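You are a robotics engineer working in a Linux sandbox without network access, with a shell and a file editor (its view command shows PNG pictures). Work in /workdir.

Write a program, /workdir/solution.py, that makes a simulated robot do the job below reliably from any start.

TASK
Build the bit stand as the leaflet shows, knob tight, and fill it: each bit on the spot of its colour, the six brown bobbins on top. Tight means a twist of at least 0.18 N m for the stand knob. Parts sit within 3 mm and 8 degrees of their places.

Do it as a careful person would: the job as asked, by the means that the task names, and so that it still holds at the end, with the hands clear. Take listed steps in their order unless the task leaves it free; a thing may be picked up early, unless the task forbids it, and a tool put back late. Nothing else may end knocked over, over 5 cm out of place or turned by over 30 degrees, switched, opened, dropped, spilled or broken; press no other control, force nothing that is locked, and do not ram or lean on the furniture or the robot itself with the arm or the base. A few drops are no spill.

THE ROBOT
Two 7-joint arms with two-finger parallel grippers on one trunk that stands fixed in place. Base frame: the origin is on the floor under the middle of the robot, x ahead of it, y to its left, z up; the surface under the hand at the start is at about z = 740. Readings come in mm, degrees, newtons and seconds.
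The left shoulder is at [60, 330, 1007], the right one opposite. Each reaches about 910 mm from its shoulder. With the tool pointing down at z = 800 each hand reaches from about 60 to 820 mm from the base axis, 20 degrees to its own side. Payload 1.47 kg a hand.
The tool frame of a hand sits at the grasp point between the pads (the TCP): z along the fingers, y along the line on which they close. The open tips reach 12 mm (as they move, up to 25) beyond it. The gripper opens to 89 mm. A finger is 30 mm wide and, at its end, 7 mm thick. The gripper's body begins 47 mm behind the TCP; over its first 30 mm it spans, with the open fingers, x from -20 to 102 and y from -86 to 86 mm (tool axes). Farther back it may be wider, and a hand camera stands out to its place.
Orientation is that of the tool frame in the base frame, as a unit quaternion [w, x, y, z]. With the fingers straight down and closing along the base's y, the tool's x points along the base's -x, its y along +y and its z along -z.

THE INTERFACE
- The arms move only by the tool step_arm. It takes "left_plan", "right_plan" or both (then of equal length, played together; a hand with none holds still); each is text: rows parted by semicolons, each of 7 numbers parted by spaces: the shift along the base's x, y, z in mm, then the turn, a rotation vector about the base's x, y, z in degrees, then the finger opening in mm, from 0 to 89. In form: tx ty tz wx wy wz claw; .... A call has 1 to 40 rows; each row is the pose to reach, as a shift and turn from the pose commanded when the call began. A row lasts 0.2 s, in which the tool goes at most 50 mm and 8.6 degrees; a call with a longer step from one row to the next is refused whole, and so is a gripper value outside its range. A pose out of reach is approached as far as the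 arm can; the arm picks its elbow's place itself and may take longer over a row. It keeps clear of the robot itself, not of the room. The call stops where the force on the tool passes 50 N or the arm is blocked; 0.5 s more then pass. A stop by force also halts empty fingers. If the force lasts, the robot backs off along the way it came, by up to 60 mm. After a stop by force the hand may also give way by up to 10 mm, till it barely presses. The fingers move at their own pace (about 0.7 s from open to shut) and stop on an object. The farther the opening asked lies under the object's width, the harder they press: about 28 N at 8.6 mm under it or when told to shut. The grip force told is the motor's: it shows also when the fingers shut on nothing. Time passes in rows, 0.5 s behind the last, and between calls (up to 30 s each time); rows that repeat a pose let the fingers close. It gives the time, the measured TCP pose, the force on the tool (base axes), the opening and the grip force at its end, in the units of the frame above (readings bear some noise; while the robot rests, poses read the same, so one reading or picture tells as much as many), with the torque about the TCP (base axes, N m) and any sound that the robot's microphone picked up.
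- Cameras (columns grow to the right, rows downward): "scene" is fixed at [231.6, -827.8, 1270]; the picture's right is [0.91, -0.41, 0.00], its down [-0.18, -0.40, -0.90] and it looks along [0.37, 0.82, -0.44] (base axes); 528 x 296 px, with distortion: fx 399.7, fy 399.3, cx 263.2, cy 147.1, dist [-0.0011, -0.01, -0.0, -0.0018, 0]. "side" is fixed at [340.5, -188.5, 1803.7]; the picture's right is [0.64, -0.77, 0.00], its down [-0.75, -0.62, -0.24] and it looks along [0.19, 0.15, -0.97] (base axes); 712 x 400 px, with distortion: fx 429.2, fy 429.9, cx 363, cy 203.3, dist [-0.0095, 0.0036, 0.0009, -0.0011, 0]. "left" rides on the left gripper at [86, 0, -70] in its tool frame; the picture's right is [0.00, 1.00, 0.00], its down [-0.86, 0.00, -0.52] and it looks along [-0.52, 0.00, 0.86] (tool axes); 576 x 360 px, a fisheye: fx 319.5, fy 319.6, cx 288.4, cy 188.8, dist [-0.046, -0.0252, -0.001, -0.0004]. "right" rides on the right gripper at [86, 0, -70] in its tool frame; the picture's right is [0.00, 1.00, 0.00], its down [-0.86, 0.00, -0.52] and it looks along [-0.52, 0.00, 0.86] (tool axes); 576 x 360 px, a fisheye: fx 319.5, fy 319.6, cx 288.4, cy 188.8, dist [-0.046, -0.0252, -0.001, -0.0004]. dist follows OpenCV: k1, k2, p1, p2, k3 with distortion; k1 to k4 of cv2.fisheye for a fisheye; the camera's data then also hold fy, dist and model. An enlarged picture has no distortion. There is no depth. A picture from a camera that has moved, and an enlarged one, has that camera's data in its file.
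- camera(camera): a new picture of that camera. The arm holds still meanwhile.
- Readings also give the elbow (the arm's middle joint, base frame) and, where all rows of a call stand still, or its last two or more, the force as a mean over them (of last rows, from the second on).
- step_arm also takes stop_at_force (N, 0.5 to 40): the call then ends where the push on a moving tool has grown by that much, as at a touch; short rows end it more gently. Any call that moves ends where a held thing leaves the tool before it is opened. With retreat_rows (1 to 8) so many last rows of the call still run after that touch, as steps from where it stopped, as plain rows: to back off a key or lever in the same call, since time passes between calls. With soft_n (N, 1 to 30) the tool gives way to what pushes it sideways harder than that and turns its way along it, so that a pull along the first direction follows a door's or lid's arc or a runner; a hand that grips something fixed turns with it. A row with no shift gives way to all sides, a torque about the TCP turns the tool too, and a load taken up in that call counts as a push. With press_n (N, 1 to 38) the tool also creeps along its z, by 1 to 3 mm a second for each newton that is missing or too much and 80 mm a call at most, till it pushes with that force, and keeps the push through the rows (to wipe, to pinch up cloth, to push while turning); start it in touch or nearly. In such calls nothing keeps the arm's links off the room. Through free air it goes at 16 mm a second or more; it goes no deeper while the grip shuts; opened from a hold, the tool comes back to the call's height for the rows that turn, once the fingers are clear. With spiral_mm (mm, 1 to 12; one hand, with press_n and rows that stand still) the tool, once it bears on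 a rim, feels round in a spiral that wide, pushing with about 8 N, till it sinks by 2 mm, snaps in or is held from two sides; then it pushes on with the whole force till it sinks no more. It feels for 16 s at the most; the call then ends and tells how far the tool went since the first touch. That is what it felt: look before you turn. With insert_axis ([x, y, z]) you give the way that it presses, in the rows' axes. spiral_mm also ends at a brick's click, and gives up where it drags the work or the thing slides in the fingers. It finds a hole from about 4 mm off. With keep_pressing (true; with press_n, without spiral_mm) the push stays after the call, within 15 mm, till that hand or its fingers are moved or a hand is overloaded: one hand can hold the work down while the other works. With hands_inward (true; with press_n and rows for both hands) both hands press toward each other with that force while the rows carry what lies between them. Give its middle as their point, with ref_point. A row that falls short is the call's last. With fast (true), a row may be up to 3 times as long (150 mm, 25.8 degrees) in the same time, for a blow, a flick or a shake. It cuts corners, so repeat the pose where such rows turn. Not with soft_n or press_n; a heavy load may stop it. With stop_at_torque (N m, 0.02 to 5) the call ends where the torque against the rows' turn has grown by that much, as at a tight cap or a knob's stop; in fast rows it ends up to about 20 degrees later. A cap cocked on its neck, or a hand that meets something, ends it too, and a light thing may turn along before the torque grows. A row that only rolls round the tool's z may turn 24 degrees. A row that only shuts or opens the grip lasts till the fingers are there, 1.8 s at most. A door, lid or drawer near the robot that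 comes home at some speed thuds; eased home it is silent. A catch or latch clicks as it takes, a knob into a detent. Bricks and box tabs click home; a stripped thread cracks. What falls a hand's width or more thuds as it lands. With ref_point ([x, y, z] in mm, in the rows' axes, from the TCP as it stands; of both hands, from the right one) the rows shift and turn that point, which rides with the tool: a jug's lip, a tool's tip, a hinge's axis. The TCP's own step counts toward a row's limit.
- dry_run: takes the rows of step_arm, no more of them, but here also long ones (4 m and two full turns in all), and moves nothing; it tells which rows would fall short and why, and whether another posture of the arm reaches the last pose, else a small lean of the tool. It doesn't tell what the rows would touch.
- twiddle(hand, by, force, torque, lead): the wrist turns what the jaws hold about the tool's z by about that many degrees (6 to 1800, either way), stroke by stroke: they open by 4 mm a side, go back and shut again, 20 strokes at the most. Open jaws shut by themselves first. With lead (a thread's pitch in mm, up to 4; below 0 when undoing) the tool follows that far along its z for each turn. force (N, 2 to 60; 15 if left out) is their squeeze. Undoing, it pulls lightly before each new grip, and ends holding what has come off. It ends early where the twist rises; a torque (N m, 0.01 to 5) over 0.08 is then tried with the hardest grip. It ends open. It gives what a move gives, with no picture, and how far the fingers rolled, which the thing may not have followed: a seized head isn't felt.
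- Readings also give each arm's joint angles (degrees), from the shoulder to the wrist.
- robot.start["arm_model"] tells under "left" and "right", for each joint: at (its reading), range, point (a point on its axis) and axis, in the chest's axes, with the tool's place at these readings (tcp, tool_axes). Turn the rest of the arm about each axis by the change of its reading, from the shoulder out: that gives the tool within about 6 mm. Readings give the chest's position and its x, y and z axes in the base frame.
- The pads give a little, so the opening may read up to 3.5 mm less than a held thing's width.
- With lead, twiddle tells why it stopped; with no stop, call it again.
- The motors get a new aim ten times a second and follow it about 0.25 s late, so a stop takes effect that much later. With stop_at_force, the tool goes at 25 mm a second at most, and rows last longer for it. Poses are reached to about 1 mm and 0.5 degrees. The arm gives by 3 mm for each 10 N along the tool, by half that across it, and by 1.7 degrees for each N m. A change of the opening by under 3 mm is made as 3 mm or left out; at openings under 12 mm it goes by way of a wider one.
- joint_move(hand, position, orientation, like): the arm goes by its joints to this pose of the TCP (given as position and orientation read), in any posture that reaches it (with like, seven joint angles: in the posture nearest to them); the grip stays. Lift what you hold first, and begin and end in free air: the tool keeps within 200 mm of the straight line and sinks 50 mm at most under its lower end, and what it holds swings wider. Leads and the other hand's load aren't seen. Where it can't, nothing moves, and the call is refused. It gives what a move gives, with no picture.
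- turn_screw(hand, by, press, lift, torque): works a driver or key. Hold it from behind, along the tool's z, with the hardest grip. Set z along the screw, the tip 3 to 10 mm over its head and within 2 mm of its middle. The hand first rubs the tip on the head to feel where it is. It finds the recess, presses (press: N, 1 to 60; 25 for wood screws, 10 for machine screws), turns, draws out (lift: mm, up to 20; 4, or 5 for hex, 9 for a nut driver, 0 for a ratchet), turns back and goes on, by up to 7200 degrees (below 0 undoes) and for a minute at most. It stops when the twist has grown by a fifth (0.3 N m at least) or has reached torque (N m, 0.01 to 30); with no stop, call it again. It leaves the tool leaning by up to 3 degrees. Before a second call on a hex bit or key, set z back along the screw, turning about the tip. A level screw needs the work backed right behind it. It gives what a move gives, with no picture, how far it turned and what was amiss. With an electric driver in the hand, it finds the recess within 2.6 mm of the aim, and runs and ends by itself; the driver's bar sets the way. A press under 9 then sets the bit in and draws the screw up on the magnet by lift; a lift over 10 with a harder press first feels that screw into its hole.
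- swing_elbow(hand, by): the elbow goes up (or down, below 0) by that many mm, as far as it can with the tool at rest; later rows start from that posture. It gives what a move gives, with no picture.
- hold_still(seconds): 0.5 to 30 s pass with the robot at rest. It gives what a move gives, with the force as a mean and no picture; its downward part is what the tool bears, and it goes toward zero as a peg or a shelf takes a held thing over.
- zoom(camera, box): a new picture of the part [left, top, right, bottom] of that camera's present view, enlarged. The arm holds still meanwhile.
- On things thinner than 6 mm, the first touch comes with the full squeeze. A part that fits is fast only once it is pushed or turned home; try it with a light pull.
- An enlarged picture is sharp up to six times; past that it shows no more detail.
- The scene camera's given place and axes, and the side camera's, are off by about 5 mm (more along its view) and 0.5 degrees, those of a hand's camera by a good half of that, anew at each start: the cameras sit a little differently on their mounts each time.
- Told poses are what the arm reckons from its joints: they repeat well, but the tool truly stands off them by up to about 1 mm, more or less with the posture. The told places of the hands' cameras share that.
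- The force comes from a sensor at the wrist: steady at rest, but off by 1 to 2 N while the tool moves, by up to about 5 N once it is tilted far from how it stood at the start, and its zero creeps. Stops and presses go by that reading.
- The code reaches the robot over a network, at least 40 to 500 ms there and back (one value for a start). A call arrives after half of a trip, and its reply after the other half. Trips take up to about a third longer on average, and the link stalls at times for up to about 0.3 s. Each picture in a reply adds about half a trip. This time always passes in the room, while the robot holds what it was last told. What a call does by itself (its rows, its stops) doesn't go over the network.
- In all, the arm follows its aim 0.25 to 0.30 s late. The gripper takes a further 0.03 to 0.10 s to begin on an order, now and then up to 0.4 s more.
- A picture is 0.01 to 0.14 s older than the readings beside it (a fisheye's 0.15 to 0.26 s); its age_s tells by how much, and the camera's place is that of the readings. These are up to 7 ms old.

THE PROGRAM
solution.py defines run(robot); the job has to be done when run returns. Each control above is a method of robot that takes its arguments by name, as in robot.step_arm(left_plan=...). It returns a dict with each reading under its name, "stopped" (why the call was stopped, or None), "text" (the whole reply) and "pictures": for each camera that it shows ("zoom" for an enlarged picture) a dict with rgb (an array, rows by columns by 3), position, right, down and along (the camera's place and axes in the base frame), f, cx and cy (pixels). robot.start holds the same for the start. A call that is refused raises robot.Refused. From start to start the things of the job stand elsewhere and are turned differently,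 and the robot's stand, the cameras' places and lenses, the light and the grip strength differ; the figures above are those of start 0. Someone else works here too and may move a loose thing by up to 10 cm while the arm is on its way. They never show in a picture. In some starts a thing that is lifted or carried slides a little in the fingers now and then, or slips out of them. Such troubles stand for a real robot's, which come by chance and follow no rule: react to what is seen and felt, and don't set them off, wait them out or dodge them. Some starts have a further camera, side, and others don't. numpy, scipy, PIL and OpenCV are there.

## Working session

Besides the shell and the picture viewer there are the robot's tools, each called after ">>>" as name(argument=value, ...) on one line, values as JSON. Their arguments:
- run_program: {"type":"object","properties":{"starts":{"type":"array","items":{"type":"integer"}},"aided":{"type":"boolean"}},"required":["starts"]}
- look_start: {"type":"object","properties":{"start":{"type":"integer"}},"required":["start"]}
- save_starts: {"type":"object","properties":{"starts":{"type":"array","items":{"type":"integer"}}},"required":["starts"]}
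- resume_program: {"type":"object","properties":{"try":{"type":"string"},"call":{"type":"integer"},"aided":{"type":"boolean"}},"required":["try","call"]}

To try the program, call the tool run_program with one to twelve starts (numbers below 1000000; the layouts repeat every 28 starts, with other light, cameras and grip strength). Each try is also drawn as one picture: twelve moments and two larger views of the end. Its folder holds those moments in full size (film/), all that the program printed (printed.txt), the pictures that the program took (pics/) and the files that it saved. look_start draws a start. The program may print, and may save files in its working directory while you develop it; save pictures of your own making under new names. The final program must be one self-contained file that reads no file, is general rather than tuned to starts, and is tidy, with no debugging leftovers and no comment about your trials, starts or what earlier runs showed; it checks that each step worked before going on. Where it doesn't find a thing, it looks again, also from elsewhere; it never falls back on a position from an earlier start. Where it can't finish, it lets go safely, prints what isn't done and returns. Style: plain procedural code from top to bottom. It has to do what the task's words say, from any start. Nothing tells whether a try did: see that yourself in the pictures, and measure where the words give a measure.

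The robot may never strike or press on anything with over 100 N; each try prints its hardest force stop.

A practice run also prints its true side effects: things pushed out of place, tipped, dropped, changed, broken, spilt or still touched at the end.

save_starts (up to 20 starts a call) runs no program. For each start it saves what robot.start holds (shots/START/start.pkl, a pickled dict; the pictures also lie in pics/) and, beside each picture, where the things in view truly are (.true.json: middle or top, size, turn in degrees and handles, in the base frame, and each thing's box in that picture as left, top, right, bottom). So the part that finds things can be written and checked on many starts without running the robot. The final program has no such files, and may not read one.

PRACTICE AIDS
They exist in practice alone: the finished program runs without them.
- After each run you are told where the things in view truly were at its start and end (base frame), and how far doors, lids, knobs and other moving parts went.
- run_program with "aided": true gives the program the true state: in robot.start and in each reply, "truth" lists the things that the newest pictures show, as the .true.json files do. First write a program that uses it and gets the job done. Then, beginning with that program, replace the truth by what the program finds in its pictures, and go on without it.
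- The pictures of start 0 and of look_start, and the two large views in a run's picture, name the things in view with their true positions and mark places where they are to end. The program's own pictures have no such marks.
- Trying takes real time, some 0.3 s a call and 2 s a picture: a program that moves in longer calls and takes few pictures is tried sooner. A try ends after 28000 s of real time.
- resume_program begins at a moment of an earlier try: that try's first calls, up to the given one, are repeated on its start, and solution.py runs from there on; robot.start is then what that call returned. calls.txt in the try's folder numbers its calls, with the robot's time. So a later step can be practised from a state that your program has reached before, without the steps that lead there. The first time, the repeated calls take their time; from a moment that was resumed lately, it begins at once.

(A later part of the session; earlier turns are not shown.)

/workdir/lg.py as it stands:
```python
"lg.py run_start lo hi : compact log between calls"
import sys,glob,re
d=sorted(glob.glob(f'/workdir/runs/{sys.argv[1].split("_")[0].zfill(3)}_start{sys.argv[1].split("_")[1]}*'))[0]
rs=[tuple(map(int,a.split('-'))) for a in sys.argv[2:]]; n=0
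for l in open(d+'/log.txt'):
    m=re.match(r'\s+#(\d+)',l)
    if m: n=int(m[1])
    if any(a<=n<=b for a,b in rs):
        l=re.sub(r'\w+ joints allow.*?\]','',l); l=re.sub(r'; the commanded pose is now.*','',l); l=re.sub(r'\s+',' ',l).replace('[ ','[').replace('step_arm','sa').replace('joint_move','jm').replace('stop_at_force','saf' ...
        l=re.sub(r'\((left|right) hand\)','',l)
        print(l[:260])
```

```bash
cd /workdir && cat src/a_head.py src/b_arm.py src/c_eye.py
```

```text
"""Builds the bit stand and fills it. Lengths are in mm, angles in degrees, poses are (position, rotation matrix)."""
from types import SimpleNamespace as Record

import cv2
import numpy as np
from scipy.optimize import least_squares
from scipy.spatial.transform import Rotation

cv2.setNumThreads(1)

HANDS = ("left", "right")
UP = np.array([0.0, 0.0, 1.0])
TABLE = 740.0
CRUISE = 975.0  # height of the TCP for long moves
WRIST = 247.0  # its distance from the middle of the wrist

rig = Record()  # the robot, its latest readings and its calibration
world = Record()  # what is known about the things on the table


class Setback(Exception):
    """A step did not work out; its caller looks again and repeats it."""


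class Surprise(Setback):
    """The stand, or something else in the hand's way, is not where it was thought to be."""


TROUBLES = (Setback, ValueError, LookupError, cv2.error)  # the last three: a picture or a plan held nothing to reckon with


# ---------------------------------------------------------------- geometry

def length(v):
    return np.linalg.norm(v, axis=-1)


def unit(v):
    v = np.asarray(v, float)
    return v / np.maximum(length(v), 1e-9)[..., None]


def turn(vector):
    return Rotation.from_rotvec(np.array(vector, float), degrees=True).as_matrix()


def turn_between(old, new):
    return Rotation.from_matrix(new @ np.swapaxes(old, -1, -2)).as_rotvec(degrees=True)


def spin(angle):
    return turn(np.multiply.outer(angle, UP))


def heading(angle):
    return spin(angle)[..., 0]


def azimuth(v):
    return np.degrees(np.arctan2(v[..., 1], v[..., 0]))


def wrap(angle, period=360.0):
    return (angle + period / 2) % period - period / 2


def flat(v):
    return np.asarray(v, float) * [1, 1, 0]


def at_height(point, z):
    return flat(point) + z * UP


def frame(z, x=(1, 0.12, 0.05)):
    """The rotation with this z axis whose x axis is nearest to x."""
    z = unit(z)
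    x = unit(x - z * np.sum(z * x, -1, keepdims=True))
    return np.stack([x, np.cross(z, x), z], -1)


def ring(radius, z, centre=(0, 0), count=32):
    return radius * heading(np.arange(count) * 360 / count) + [centre[0], centre[1], z]


def solid(profile, centre=(0, 0), count=32):
    """Points on a convex turned body; the profile lists (height, radius)."""
    return np.vstack([ring(radius, z, centre, count) for z, radius in profile])


def changed(record, **fields):
    return Record(**{**vars(record), **fields})


def placed(thing, points):
    """Points of a thing's own frame in the frame that its pose is given in."""
    return points @ thing.R.T + thing.p


def within(p, R, thing):
    """The thing with its pose given in the frame (p, R)."""
    return changed(thing, p=(thing.p - p) @ R, R=R.T @ thing.R)


def out_of(p, R, thing):
    return changed(thing, p=p + R @ thing.p, R=R @ thing.R)


def grid(*axes):
    return np.stack(np.meshgrid(*axes, indexing="ij"), -1)


# ---------------------------------------------------------------- arms

def connect(robot):
    start = robot.start
    rig.robot, rig.readings, rig.grip, rig.busy = robot, dict(start), None, None
    rig.claw = {hand: min(start[hand + "_grip_width"], 89) for hand in HANDS}
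    rig.lens = {hand: start["pictures"].get(hand) or robot.camera(camera=hand)["pictures"][hand] for hand in HANDS}
    rig.offset = {hand: np.zeros(6) for hand in HANDS}
    rig.wood = {hand: np.array([0.14, -0.25]) for hand in HANDS}
    rig.arm = {}
    chest, chest_axes = np.array(start["chest position"]), np.array(start["chest axes"])
    for hand in HANDS:
        model = start["arm_model"][hand]
        rig.arm[hand] = Record(
            at=np.array(model["at"]), range=np.array(model["range"]), points=chest + model["point"] @ chest_axes,
            axes=unit(model["axis"] @ chest_axes), tcp=chest + model["tcp"] @ chest_axes,
            tool=(model["tool_axes"] @ chest_axes).T)


def shoulder(hand):
    return rig.arm[hand].points[0]


def side_of(hand):
    return 1 if hand == "left" else -1


def other(hand):
    return "left" if hand == "right" else "right"


def pose(hand):
    w, x, y, z = rig.readings[hand + "_orientation"]
    return np.array(rig.readings[hand + "_position"], float), Rotation.from_quat([x, y, z, w]).as_matrix()


def opening(hand):
    return rig.readings[hand + "_grip_width"]


def load(hand):
    return -rig.readings[hand + "_ft_force"][2]


def forward(hand, joints):
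    """For rows of joint angles: the tool's poses, and a point and an axis for every joint."""
    arm = rig.arm[hand]
    turns = turn(((joints - arm.at)[..., None] * arm.axes).reshape(-1, 3)).reshape(-1, 7, 3, 3)
    R, shift = np.tile(np.eye(3), (len(joints), 1, 1)), 0
    points, axes = [], []
    for i in range(7):
        points.append(R @ arm.points[i] + shift)
        axes.append(R @ arm.axes[i])
        R = R @ turns[:, i]
        shift = points[i] - R @ arm.points[i]
    return R @ arm.tcp + shift, R @ arm.tool, np.stack(points, 1), np.stack(axes, 1)


def postures(hand, p, R):
    """Elbow-up joint angles for rows of tool poses, and how many degrees each leaves to spare (below 0: out of reach)."""
    arm = rig.arm[hand]
    p, R = np.reshape(p, (-1, 3)), np.reshape(R, (-1, 3, 3))
    joints = np.tile([0.0, 15, 0, 100, 0, 55, 0], (len(p), 1))
    joints[:, 0] = arm.axes[0, 2] * azimuth(p - WRIST * R[:, :, 2] - shoulder(hand))
    stiffness = np.array([0, 0, 0.3, 0, 0.1, 0])
    for i in range(32):
        tcp, tool, points, axes = forward(hand, joints)
        miss = np.hstack([(p - tcp) / 300, np.cross(tool[:, :, 2], R[:, :, 2])])
        tilts = np.cross(tool[:, None, :, 2], np.cross(axes, tool[:, None, :, 2]))
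        J = np.concatenate([np.cross(axes, tcp[:, None] - points) / 300, tilts], 2)[:, :6]
        JJ = J @ J.transpose(0, 2, 1)
        pull = -np.radians(joints[:, :6]) * stiffness * (i < 24)
        wish = J @ miss[..., None] + 1e-3 * pull[..., None]
        change = np.degrees(np.linalg.solve(JJ + 1e-3 * np.eye(6), wish)[..., 0])
        joints[:, :6] += change * np.minimum(1, 20 / (np.abs(change).max(1, keepdims=True) + 1e-9))
    tcp, tool, points, axes = forward(hand, joints)
    joints[:, 6] = np.sum(turn_between(tool, R) * axes[:, 6], 1)
    spare = np.minimum(joints - arm.range[:, 0], arm.range[:, 1] - joints).min(1)
    elbow = (points[:, 3] - shoulder(hand)) * [1, side_of(hand), 1]
    behind = np.where(elbow[:, 0] < 30, 32 - elbow[:, 1], 99)  # the elbow stays off what is behind and beside the shoulder
    across = np.minimum(length(flat(points[:, 5] - shoulder(other(hand)))) - 300, side_of(hand) * points[:, 5, 1] + 260) / 3
    spare = np.min([spare, joints[:, 3] - 27, behind, across], 0)
    missed = (length(p - tcp) > 1) | (np.sum(tool[:, :, 2] * R[:, :, 2], 1) < 0.9999)
    return joints, np.where(missed, -99, spare)


def command(name, **arguments):
    try:
        reply = getattr(rig.robot, name)(**arguments)
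    except rig.robot.Refused as refusal:
        raise Setback(f"{name} was refused: {refusal}")
    rig.readings.update(reply)
    return reply


def play(hand, rows, **options):
    """Plays rows of (shift, turn) at the present opening; tells why the call stopped, if it did."""
    plan = "; ".join(" ".join(f"{v:.3f}" for v in [*row, rig.claw[hand]]) for row in rows)
    stopped = command("step_arm", **{hand + "_plan": plan}, **options)["stopped"]
    if stopped and "left the tool" in stopped:
        raise Setback("the part slipped out of the fingers")
    return stopped


def bump(hand):
    """Notes the pose in which the hand met something, so that it comes from another side next time."""
    world.bumps.append(pose(hand))
    raise Surprise(f"the {hand} hand met something on its way")


def arrive(hand, p, stopped):
    if stopped:
        bump(hand)
    if length(pose(hand)[0] - p) > 6:
        raise Surprise(f"the {hand} hand did not get where it was sent")


def rows_to(hand, p, R=None, stride=40.0):
    p0, R0 = pose(hand)
    whole = np.r_[p - p0, np.zeros(3) if R is None else turn_between(R0, R)]
    count = int(np.clip(np.ceil(max(length(whole[:3]) / stride, length(whole[3:]) / 8)), 1, 40))
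    return np.outer(np.arange(1, count + 1) / count, whole)


def glide(hand, p, R=None, **options):
    """Moves the tool along a straight line; goes on once if it falls short, as it does after a push."""
    stopped = play(hand, rows_to(hand, p, R), **options)
    if not stopped and length(pose(hand)[0] - p) > 2.5:
        stopped = play(hand, rows_to(hand, p, R), **options)
    arrive(hand, p, stopped)


def nudge(hand, shift, **options):
    glide(hand, pose(hand)[0] + shift, **options)


def feel_down(hand, depth, force=3, stride=None, up=UP, **options):
    """Lowers the tool till it touches; tells how far it went."""
    before = pose(hand)[0]
    play(hand, rows_to(hand, before - depth * up, stride=stride or max(2, depth / 12)), stop_at_force=force, **options)
    return (before - pose(hand)[0]) @ up


def set_claw(hand, width):
    rig.claw[hand] = float(np.clip(width, 0, 89))
    play(hand, np.zeros((3, 6)))


def swing(hand, goal, p=None, R=None, splits=3):
    """Goes to a posture by the joints. Where the tool would sag or stray on the way, goes by a raised halfway posture."""
    path = np.linspace(rig.readings[hand + "_joint angles"], goal, 11)
    tcps, tools = forward(hand, path)[:2]
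    strays = tcps - np.linspace(tcps[0], tcps[-1], 11)
    if splits == 0 or (strays[:, 2].min() > -30 and length(strays).max() < 150):
        x, y, z, w = Rotation.from_matrix(tools[-1] if R is None else R).as_quat().tolist()
        position = (tcps[-1] if p is None else p).tolist()
        try:
            reply = command("joint_move", hand=hand, position=position, orientation=[w, x, y, z], like=goal.tolist())
        except Setback:
            if splits == 0:
                raise
        else:
            if reply["stopped"]:
                raise Setback(f"the {hand} arm was stopped on its way: {reply['stopped']}")
            return
    halfways = path[5] + np.outer(np.arange(-20, 21), [0, 0.6, 0, 0.8, 0, 0, 0])
    swing(hand, halfways[np.abs(forward(hand, halfways)[0][:, 2] - tcps[[0, -1], 2].mean() - 15).argmin()], splits=splits - 1)
    swing(hand, goal, p, R, splits - 1)


def joint_move(hand, p, R):
    joints, spare = postures(hand, p, R)
    if spare[0] < 3:
        raise Setback(f"a pose is out of the {hand} arm's reach")
    swing(hand, joints[0], p, R)


def above(hand, p, R, share=1.0):
    """The point at this share of the way up to cruising height; that way bends inward where the arm would be stretched."""
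    lift = np.maximum(CRUISE - p[..., 2:], 0) * UP
    reach = p + lift - WRIST * R[..., 2] - shoulder(hand)
    return p + share * lift - share ** 2 * np.clip(length(reach) - 700, 0, 0.4 * length(lift))[..., None] * unit(flat(reach))


def climb(hand, p, R, shares, **options):
    """Follows the way up from a pose, or down to it."""
    points = np.array([above(hand, p, R, share) for share in shares])
    arrive(hand, points[-1], play(hand, np.c_[points - pose(hand)[0], 0 * points], **options))


def rise(hand):
    if pose(hand)[0][2] < CRUISE - 15:
        climb(hand, *pose(hand), np.linspace(0, 1, 7)[1:])


def park(hand):
    """Takes the hand to its side of the table, from where its camera overlooks the stand."""
    p, inward = np.array([450, 495 * side_of(hand), 1015]), unit([0.3, -side_of(hand), 0])
    if length(pose(hand)[0] - p) > 20:
        rise(hand)
        joint_move(hand, p, frame(0.5 * inward - UP, -inward))


def travel(hand, p, R):
    """Goes up, over and carefully down to a pose, with the other arm out of the way unless it is at work."""
    if rig.busy != other(hand):
        park(other(hand))
    rise(hand)
    joint_move(hand, above(hand, p, R), R)
    if p[2] < CRUISE - 1:
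        climb(hand, p, R, np.linspace(1, 0, 7)[1:], stop_at_force=5)


# ---------------------------------------------------------------- hand cameras

CAMERA_AT = np.array([86.3, 0.0, -69.8])
CAMERA_AXES = frame([-0.517, 0, 0.856], [0, 1, 0])


def camera_pose(eye, target, outward):
    """The tool pose that puts the camera at eye, looking at target, with the fingers on the side opposite to outward."""
    along = unit(target - eye)
    R = frame(along, np.cross(along, outward)) @ CAMERA_AXES.T
    return eye - R @ CAMERA_AT, R


def look(hand, target, span, wait=0.6):
    """An enlarged picture that shows about span mm around the target."""
    if wait:
        command("hold_still", seconds=wait)
    p, R = pose(hand)
    lens = rig.lens[hand]
    x, y, z = ray = (R.T @ (target - p) - CAMERA_AT - rig.offset[hand][:3]) @ CAMERA_AXES
    angle = np.arctan2(np.hypot(x, y), z)
    radius = lens["f"] * angle * (1 + lens["dist"][0] * angle ** 2 + lens["dist"][1] * angle ** 4)
    half = int(np.clip(lens["f"] * np.arctan(span / 2 / length(ray)), 40, 170))
    height, width = lens["rgb"].shape[:2]
    middle = np.clip([lens["cx"], lens["cy"]] + radius * unit([x, y]), half, [width - half, height - half])
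    u, v = (int(c) for c in middle)
    picture = command("zoom", camera=hand, box=[u - half, v - half, u + half, v + half])["pictures"]["zoom"]
    return view_of(picture, hand)


def view_of(picture, hand):
    image = np.log(cv2.GaussianBlur(picture["rgb"].astype(np.float32), (0, 0), 0.9) + 12)
    tool = frame(picture["along"], np.array(picture["right"])) @ CAMERA_AXES.T
    view = mounted(Record(hand=hand, image=image, backdrop=np.median(image[::8, ::8], (0, 1)), f=picture["f"], tool=tool,
                          centre=np.array([picture["cx"], picture["cy"]]), tcp=picture["position"] - tool @ CAMERA_AT))
    clear = np.ones(image.shape[:2], np.uint8)
    for points, _ in finger_shape(opening(hand)):
        finger = np.vstack([points, points + [0, 10 * np.sign(points[0, 1]), -30]])
        cv2.fillConvexPoly(clear, cv2.convexHull(project(view, view.tcp + finger @ tool.T).astype(np.int32)), 0)
    view.clear = cv2.erode(clear, np.ones((5, 5)))
    return view


def mounted(view, offset=None):
    """The view from a camera that sits off its told place by a shift and a turn in the tool's axes."""
    offset = rig.offset[view.hand] if offset is None else offset
    return changed(view, eye=view.tcp + view.tool @ (CAMERA_AT + offset[:3]), axes=(view.tool @ turn(offset[3:]) @ CAMERA_AXES).T)


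def project(view, points):
    c = (points - view.eye) @ view.axes.T
    return c[..., :2] / np.maximum(c[..., 2:], 1) * view.f + view.centre


def inside(view, pixels, margin=3):
    """Whether pixels lie in the picture and clear of the fingers."""
    nearest = np.clip(pixels, margin, np.array(view.clear.shape[::-1]) - 1 - margin)
    return (nearest == pixels).all(-1) & (view.clear[nearest[..., 1].astype(int), nearest[..., 0].astype(int)] > 0)


def sample(image, pixels):
    pixels = pixels.astype(np.float32)
    return cv2.remap(image, pixels[..., 0], pixels[..., 1], cv2.INTER_LINEAR, borderMode=cv2.BORDER_REPLICATE)


def seen_at(view, points):
    """The colours seen at a table of points."""
    return sample(view.image, project(view, points))


# ---------------------------------------------------------------- fitting a shape's outline to pictures
# A shape is a list of convex parts (points, rank). A part of rank above 0 hides the outlines of parts of no higher rank.

def hull(view, points):
    pixels = project(view, points)
    order = cv2.convexHull(pixels.astype(np.float32), returnPoints=False)[:, 0]
    order = np.append(order, order[0])
    sides = np.diff(pixels[order], axis=0)
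    return Record(points=points[order], pixels=pixels[order], sides=length(sides) + 1e-9, normals=unit(sides[:, ::-1] * [1, -1]),
                  low=pixels.min(0), high=pixels.max(0))


def covers(part, pixels):
    return (pixels @ part.normals.T - np.sum(part.pixels[:-1] * part.normals, 1)).max(1) < 1.5


def outline(view, shape, p, R, screens=()):
    """Points along a shape's visible outline, denser where it bends, and its normals in the picture. Screens stand before it."""
    parts = [(hull(view, points @ R.T + p), rank) for points, rank in shape]
    blocks = parts + [(hull(view, points), np.inf) for points in screens]
    found_points, found_normals = [], []
    for part, rank in parts:
        bends = length(np.roll(part.normals, 1, 0) - np.roll(part.normals, -1, 0))
        weights = part.sides + bends * part.sides.sum() / 30
        ends = np.cumsum(weights)
        along = np.arange(1, ends[-1], max(3, ends[-1] / 300))
        k = np.searchsorted(ends, along)
        share = ((ends[k] - along) / weights[k])[:, None]
        points = part.points[k] * share + part.points[k + 1] * (1 - share)
        pixels = project(view, points)
        keep = inside(view, pixels)
        for block, block_rank in blocks:
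            overlaps = block is not part and (block.low < part.high).all() and (block.high > part.low).all()
            if overlaps and block_rank >= max(rank, 1):
                keep &= ~covers(block, pixels)
        found_points.append(points[keep])
        found_normals.append(part.normals[k][keep])
    return np.vstack(found_points), np.vstack(found_normals)


def edge_profiles(view, points, normals, reach):
    """How clear (0 to 1) an edge along the outline is, at every half pixel across it."""
    steps = np.arange(-reach - 1, reach + 1.01, 0.5)
    line = project(view, points)[:, None] + steps[None, :, None] * normals[:, None]
    tangents = (normals[:, ::-1] * [1, -1])[:, None]
    before, here, after = (sample(view.image, line + k * tangents) for k in (-1.5, 0, 1.5))
    mean = (before + here + after) / 3
    strength = np.maximum(length(mean[:, 4:] - mean[:, :-4]) / 2 - 0.7 * length(after - before)[:, 2:-2] / 3, 0)
    return strength / (strength + 0.04)


def outline_motion(view, points, normals, pivot):
    """The pixels that outline points move along their normals for each mm of shift and degree of turn."""
    c = (points - view.eye) @ view.axes.T
    gain = np.c_[normals, -np.sum(normals * c[:, :2], 1) / c[:, 2]] * (view.f / c[:, 2:]) @ view.axes
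    return np.c_[gain, np.radians(np.cross(points - pivot, gain))]


def profile_at(profiles, offsets):
    rows, width = profiles.shape
    columns = np.clip(np.rint(offsets * 2 + (width - 1) / 2).astype(np.int32), 0, width - 1)
    return profiles.ravel()[columns + np.arange(rows) * width]


def nearest_edges(profiles, offsets):
    rows, width = np.arange(len(profiles)), profiles.shape[1]
    steps = (np.arange(width) - (width - 1) / 2) / 2
    k = np.clip((profiles * np.exp(-0.5 * ((steps - offsets[:, None]) / 1.5) ** 2)).argmax(1), 2, width - 3)
    for _ in range(2):
        left, here, right = profiles[rows, k - 1], profiles[rows, k], profiles[rows, k + 1]
        k = np.clip(k + (right > here) - (left > np.maximum(here, right)), 2, width - 3)
    left, here, right = profiles[rows, k - 2], profiles[rows, k], profiles[rows, k + 2]
    return steps[k] + np.clip(0.5 * (left - right) / np.minimum(left - 2 * here + right, -1e-4), -0.5, 0.5), here


def freedom(shifts=(0, 0, 0), turns=(0, 0, 0), axes=np.eye(3)):
    """The ways in which a fit may change a pose, each by its likely amount, along and about the given axes."""
    return np.array([np.r_[axes[:, i] * s, 0, 0, 0] for i, s in enumerate(shifts) if s]
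                    + [np.r_[0, 0, 0, axes[:, i] * a] for i, a in enumerate(turns) if a])


def fit(views, shape, p, R, ways, screens=(), scales=(1, 0.3, 0.1)):
    """The pose near (p, R) in which the shape's outline lies best on edges in all views, and how well it does (0 to 1)."""
    chance = np.random.default_rng(0)
    total, score = np.zeros(len(ways)), 0.0
    for scale in scales:
        traces = [(view, *outline(view, shape, p, R, screens)) for view in views]
        if sum(len(points) for _, points, _ in traces) < 20:
            return p, R, 0.0
        motion = np.vstack([outline_motion(*trace, p) for trace in traces]) @ ways.T
        reach = int(np.clip(2.5 * scale * length(motion).max() + 3, 5, 80))
        profiles = np.vstack([edge_profiles(*trace, reach) for trace in traces if len(trace[1])])
        some = slice(None, None, max(1, len(motion) // 250))
        change, spread = np.zeros(len(ways)), np.eye(len(ways)) * scale ** 2
        blur = scale * np.sqrt(np.mean(length(motion) ** 2))
        while blur > 0.7:
            blurred = cv2.GaussianBlur(profiles[some], (0, 0), sigmaX=max(0.6 * blur, 1), sigmaY=0.01)
            trials = np.vstack([change, chance.multivariate_normal(change, spread, 500)])
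            merit = profile_at(blurred, trials @ motion[some].T).mean(1) - 0.003 * length(trials + total) ** 2
            best = trials[np.argsort(-merit)[:25]]
            change, spread, blur = best[:5].mean(0), 0.6 * np.cov(best.T) + 0.25 * spread, 0.62 * blur
        for _ in range(3):
            edges, clarity = nearest_edges(profiles, motion @ change)
            weight = clarity ** 2 / (1 + ((edges - motion @ change) / 0.7) ** 2)
            stiffness = motion.T @ (weight[:, None] * motion) + np.eye(len(ways))
            change = np.linalg.solve(stiffness, motion.T @ (weight * edges) - total)
        total += change
        p, R = p + change @ ways[:, :3], turn(change @ ways[:, 3:]) @ R
        score = float(profile_at(profiles, motion @ change).mean())
    return p, R, score
```

```bash
cd /workdir && python lg.py 32_66 700-760 | cut -c1-260 | head -120
```

```text
 #701 sa r6 t1353 p[614.7 -51.6 974.7] w34.9 g0.0 F[-1.6 1.8 -1.8] M-0.13 J[18 17 4 100 24 48 118] 
=== tier call 701 t1353 real 1232 cpu 91 
 #702 sa r3 t1354 p[615. -51.5 975.2] w88.6 g0.1 F[-1.5 1.6 -1.5] M-0.12 J[18 17 4 100 24 48 118] 
 #703 jm r t1358 p[480.1 -263.5 986.6] w88.6 g0.0 F[-1.2 1.6 -1.3] M-0.13 J[10 -24 -6 146 26 37 -26] 
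 #706 jm r t1362 p[447. -178.1 993.7] w88.6 g0.0 F[-1.6 1.7 -1.5] M-0.04 J[28 -20 -2 136 -12 53 45] 
 #707 jm r t1364 p[435. -147.4 975. ] w88.6 g0.0 F[-1.7 1.6 -1.3] M0.04 J[44 -9 4 133 -49 69 115] 
 stock 1.8s tier86@488,-213,795/1.0 brown64@596,-239,756/0.0 
 plan_fitting 1.1s <kind=tier p=[488.31 -213.11 795.45] R=[-0. 0. 1.] score=0.86> [[left, right], [right, <kind=tier p=[-6. 0. 14.] R=[0. 0. -1.] lean=0 touch=[0. 0. 0.]>, [490.94 -218.48 809.46], z[0. -0. -1.]]] 
 #710 sa r3 t1370 p[434.5 -148.2 975.2] w26.3 g0.0 F[-1.4 1.5 -1.3] M0.01 J[44 -9 4 133 -48 69 115] 
 #711 jm r t1372 p[490.9 -219.4 975. ] w26.3 g0.0 F[-1.5 1.6 -1.3] M0.0 J[16 -5 -2 121 0 64 78] 
 #712 sa r6 {'saf': 5} t1378 p[490.9 -217.4 841.5] w26.3 g0.1 F[-1.3 1.6 -1.4] M0.01 J[16 6 -1 132 0 42 78] 
 fit measured n[714] d[-0.21 -0.08 0. ] t[0.5 0.05 0.29] s0.63 
 fit measured n[714] d[-0. -0.54 0.66] t[0.84 0.21 0.51] s0.64 
 fit measured n[714] d[0.01 0.01 0. ] t[-0.04 0.05 0.1 ] s0.63 
 #715 sa r1 t1381 p[491. -218.7 840.5] w26.3 g0.0 F[-1.4 1.4 -1.2] M0.0 J[16 6 -1 132 1 42 77] 
 #716 sa r12 {'saf': 3} t1384 p[491. -219.1 809.5] w26.3 g0.0 F[-1.3 1.5 -1.4] M0.0 J[16 10 -1 133 1 36 77] 
 #717 sa r3 t1385 p[491. -219.1 809.7] w22.0 g28.7 F[-1.1 1.6 -0.9] M0.0 J[16 10 -1 133 1 36 77] 
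 #718 sa r2 t1386 p[490. -219.2 859.6] w22.0 g27.7 F[-1.8 1.6 -2.8] M0.0 J[16 4 -1 132 1 45 77] 
 fit check_grip n[720] d[-0.39 -0.31 -0.14] t[0.05 -0.98 -1. ] s0.66 
 fit check_grip n[720] d[-0.41 -0.19 -0.33] t[-0.04 -1.02 -1. ] s0.66 
 grip <kind=tier p=[-6.32 0.49 14.26] R=[-0.01 0.02 -1. ] lean=0 touch=[0. 0. 0.] hand=right> 
 #721 sa r6 t1390 p[490.6 -218.9 975. ] w22.0 g28.0 F[-1.4 1.3 -2.3] M0.0 J[15 -5 -1 121 0 64 78] 
 #722 jm r t1392 p[638.4 21.9 974.7] w22.0 g27.7 F[-1.4 1.4 -2.5] M0.0 J[31 51 0 40 1 90 96] 
 #723 sa r6 {'saf': 5} t1394 p[647.8 25.7 950.5] w22.0 g28.8 F[-1.4 1.6 -2.1] M0.01 J[31 55 0 37 1 89 96] 
 #726 sa r2 t1397 p[578.4 -4.7 951.6] w22.0 g27.8 F[-1.6 1.4 -2.1] M0.0 J[32 30 0 79 1 72 97] 
 fit find_rod n[725, 728] d[-0.15 0.19 -0.44] t[0. 0. 0.] s0.66 
 #729 sa r2 t1400 p[625.2 -43.8 944.3] w22.0 g27.3 F[-1.5 1.7 -2.1] M-0.01 J[27 35 -1 72 2 74 91] 
 fit check_grip n[731] d[-0.01 0.06 0.06] t[-0.16 0.04 -0.21] s0.66 
 fit check_grip n[731] d[0.03 -0.02 0.14] t[-0.06 0.1 -0.15] s0.66 
 grip <kind=tier p=[-6.37 0.47 14.19] R=[-0.01 0.01 -1. ] lean=0 touch=[0. 0. 0.] hand=right> 
 #732 sa r1 t1402 p[624.5 -44.3 934.8] w22.0 g27.6 F[-1.2 1.8 -2. ] M-0.01 J[27 35 -1 73 2 72 91] 
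 #733 sa r10 {'saf': 3} t1404 p[624.6 -44.3 927.4] w22.0 g27.3 F[-1.6 1.4 -1.8] M0.0 J[27 35 -1 74 2 72 91] STOP row 6 : touch; the commanded pose now lies on the row's line, as far along as the tool got 
 #734 sa r2 {'press_n': 8, 'spiral_mm': 5, 'insert_axis': [0, 0, -1]} t1423 p[621. -57.4 859.1] w22.0 g27.6 F[1.3 7. 1.5] M-0.04 J[26 36 -1 85 2 59 89] the right tool went since the first touch: [-2.7, -13.2, -2.0] 
 #735 sa r1 {'saf': 6, 'soft_n': 4} t1424 p[621. -57.4 859.1] w22.0 g28.2 F[1. 7. 1.5] M-0.04 J[26 36 -1 85 2 59 89] 
 #736 sa r3 t1426 p[621.1 -57.2 859. ] w26.3 g0.0 F[-1.2 1.4 -1.5] M0.0 J[27 36 -1 85 2 59 89] 
 #737 sa r1 t1427 p[620.4 -63.8 878.7] w26.6 g1.6 F[1.1 2.2 -2.1] M-0.04 J[27 34 -2 84 2 63 89] 
 #738 sa r1 t1428 p[619.8 -57.1 884.6] w26.3 g0.1 F[-1.6 1.4 -1.5] M0.0 J[27 35 -2 82 2 64 89] 
 seat tier None 
 #741 sa r6 t1431 p[619.9 -56.8 974.5] w26.3 g0.0 F[-1.9 1.5 -1.8] M0.0 J[27 32 -2 72 1 77 90] 
tier: the tier is not right in its place 
 #742 sa r3 t1433 p[619.9 -56.7 974.8] w88.9 g0.0 F[-1.6 1.4 -1.3] M0.0 J[27 32 -2 72 1 77 90] 
 #743 jm r t1436 p[593.5 -104. 980.4] w88.9 g0.1 F[-1.6 1.5 -1.4] M-0.17 J[16 3 5 125 38 21 -34] 
 #746 jm r t1440 p[552.3 -24.4 979.8] w88.9 g0.0 F[-1.6 1.3 -1.2] M-0.11 J[28 3 5 125 -38 21 34] 
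 fit find_base n[745, 748] d[0.29 0.32 0.13] t[0. 0. -0.15] s0.56 
 fit find_base n[745, 748] d[-0.03 0.04 0. ] t[0. 0. 0.01] s0.71 
 fit find_base n[745, 748] d[0.32 0.3 0. ] t[0. 0. -0.15] s0.56 
 fit find_base n[745, 748] d[-0.04 0.05 0. ] t[0. 0. 0.02] s0.71 
=== tier call 748 t1441 real 1322 cpu 96 
 #749 jm r t1446 p[592.4 -113.2 982.4] w88.9 g0.0 F[-1.6 1.5 -1.4] M-0.2 J[16 2 4 125 49 24 -41] 
 #752 jm r t1450 p[553.1 -35. 982.9] w88.9 g0.0 F[-1.5 1.4 -1.5] M-0.13 J[27 2 6 125 -50 24 42] 
 fit lined_up n[751] d[0.12 -0.28 0. ] t[0. 0. 0.] s0.69 
 fit lined_up n[754] d[-0.26 0.09 0. ] t[0. 0. 0.] s0.72 
 seat tier (array([-0.28, -0.06, 0.44]), 0.45) 
=== knob call 754 t1451 real 1330 cpu 98 
 #755 jm r t1456 p[596. -386.6 980.3] w88.9 g0.1 F[-1.6 1.6 -1.4] M-0.17 J[-3 -4 -5 133 41 21 -36] 
 #758 jm r t1460 p[597.9 -292.9 980.7] w88.9 g0.0 F[-1.6 1.5 -1.6] M-0.07 J[1 -4 4 133 -40 22 36] 
 stock 0.8s brown83@712,-387,756/0.0 knob73@652,-341,773/1.0 
 plan_fitting 0.2s <kind=knob p=[651.58 -341.2 772.52] R=[-0.01 0.01 1. ] score=0.73> [[left, right], [right, <kind=knob p=[0. 0. 14.] R=[0. 0. -1.] lean=0 touch=[0. 0. 0.]>, [651.44 -341.12 786.52], z[0.01 -0.01 -1. ]]] 
```

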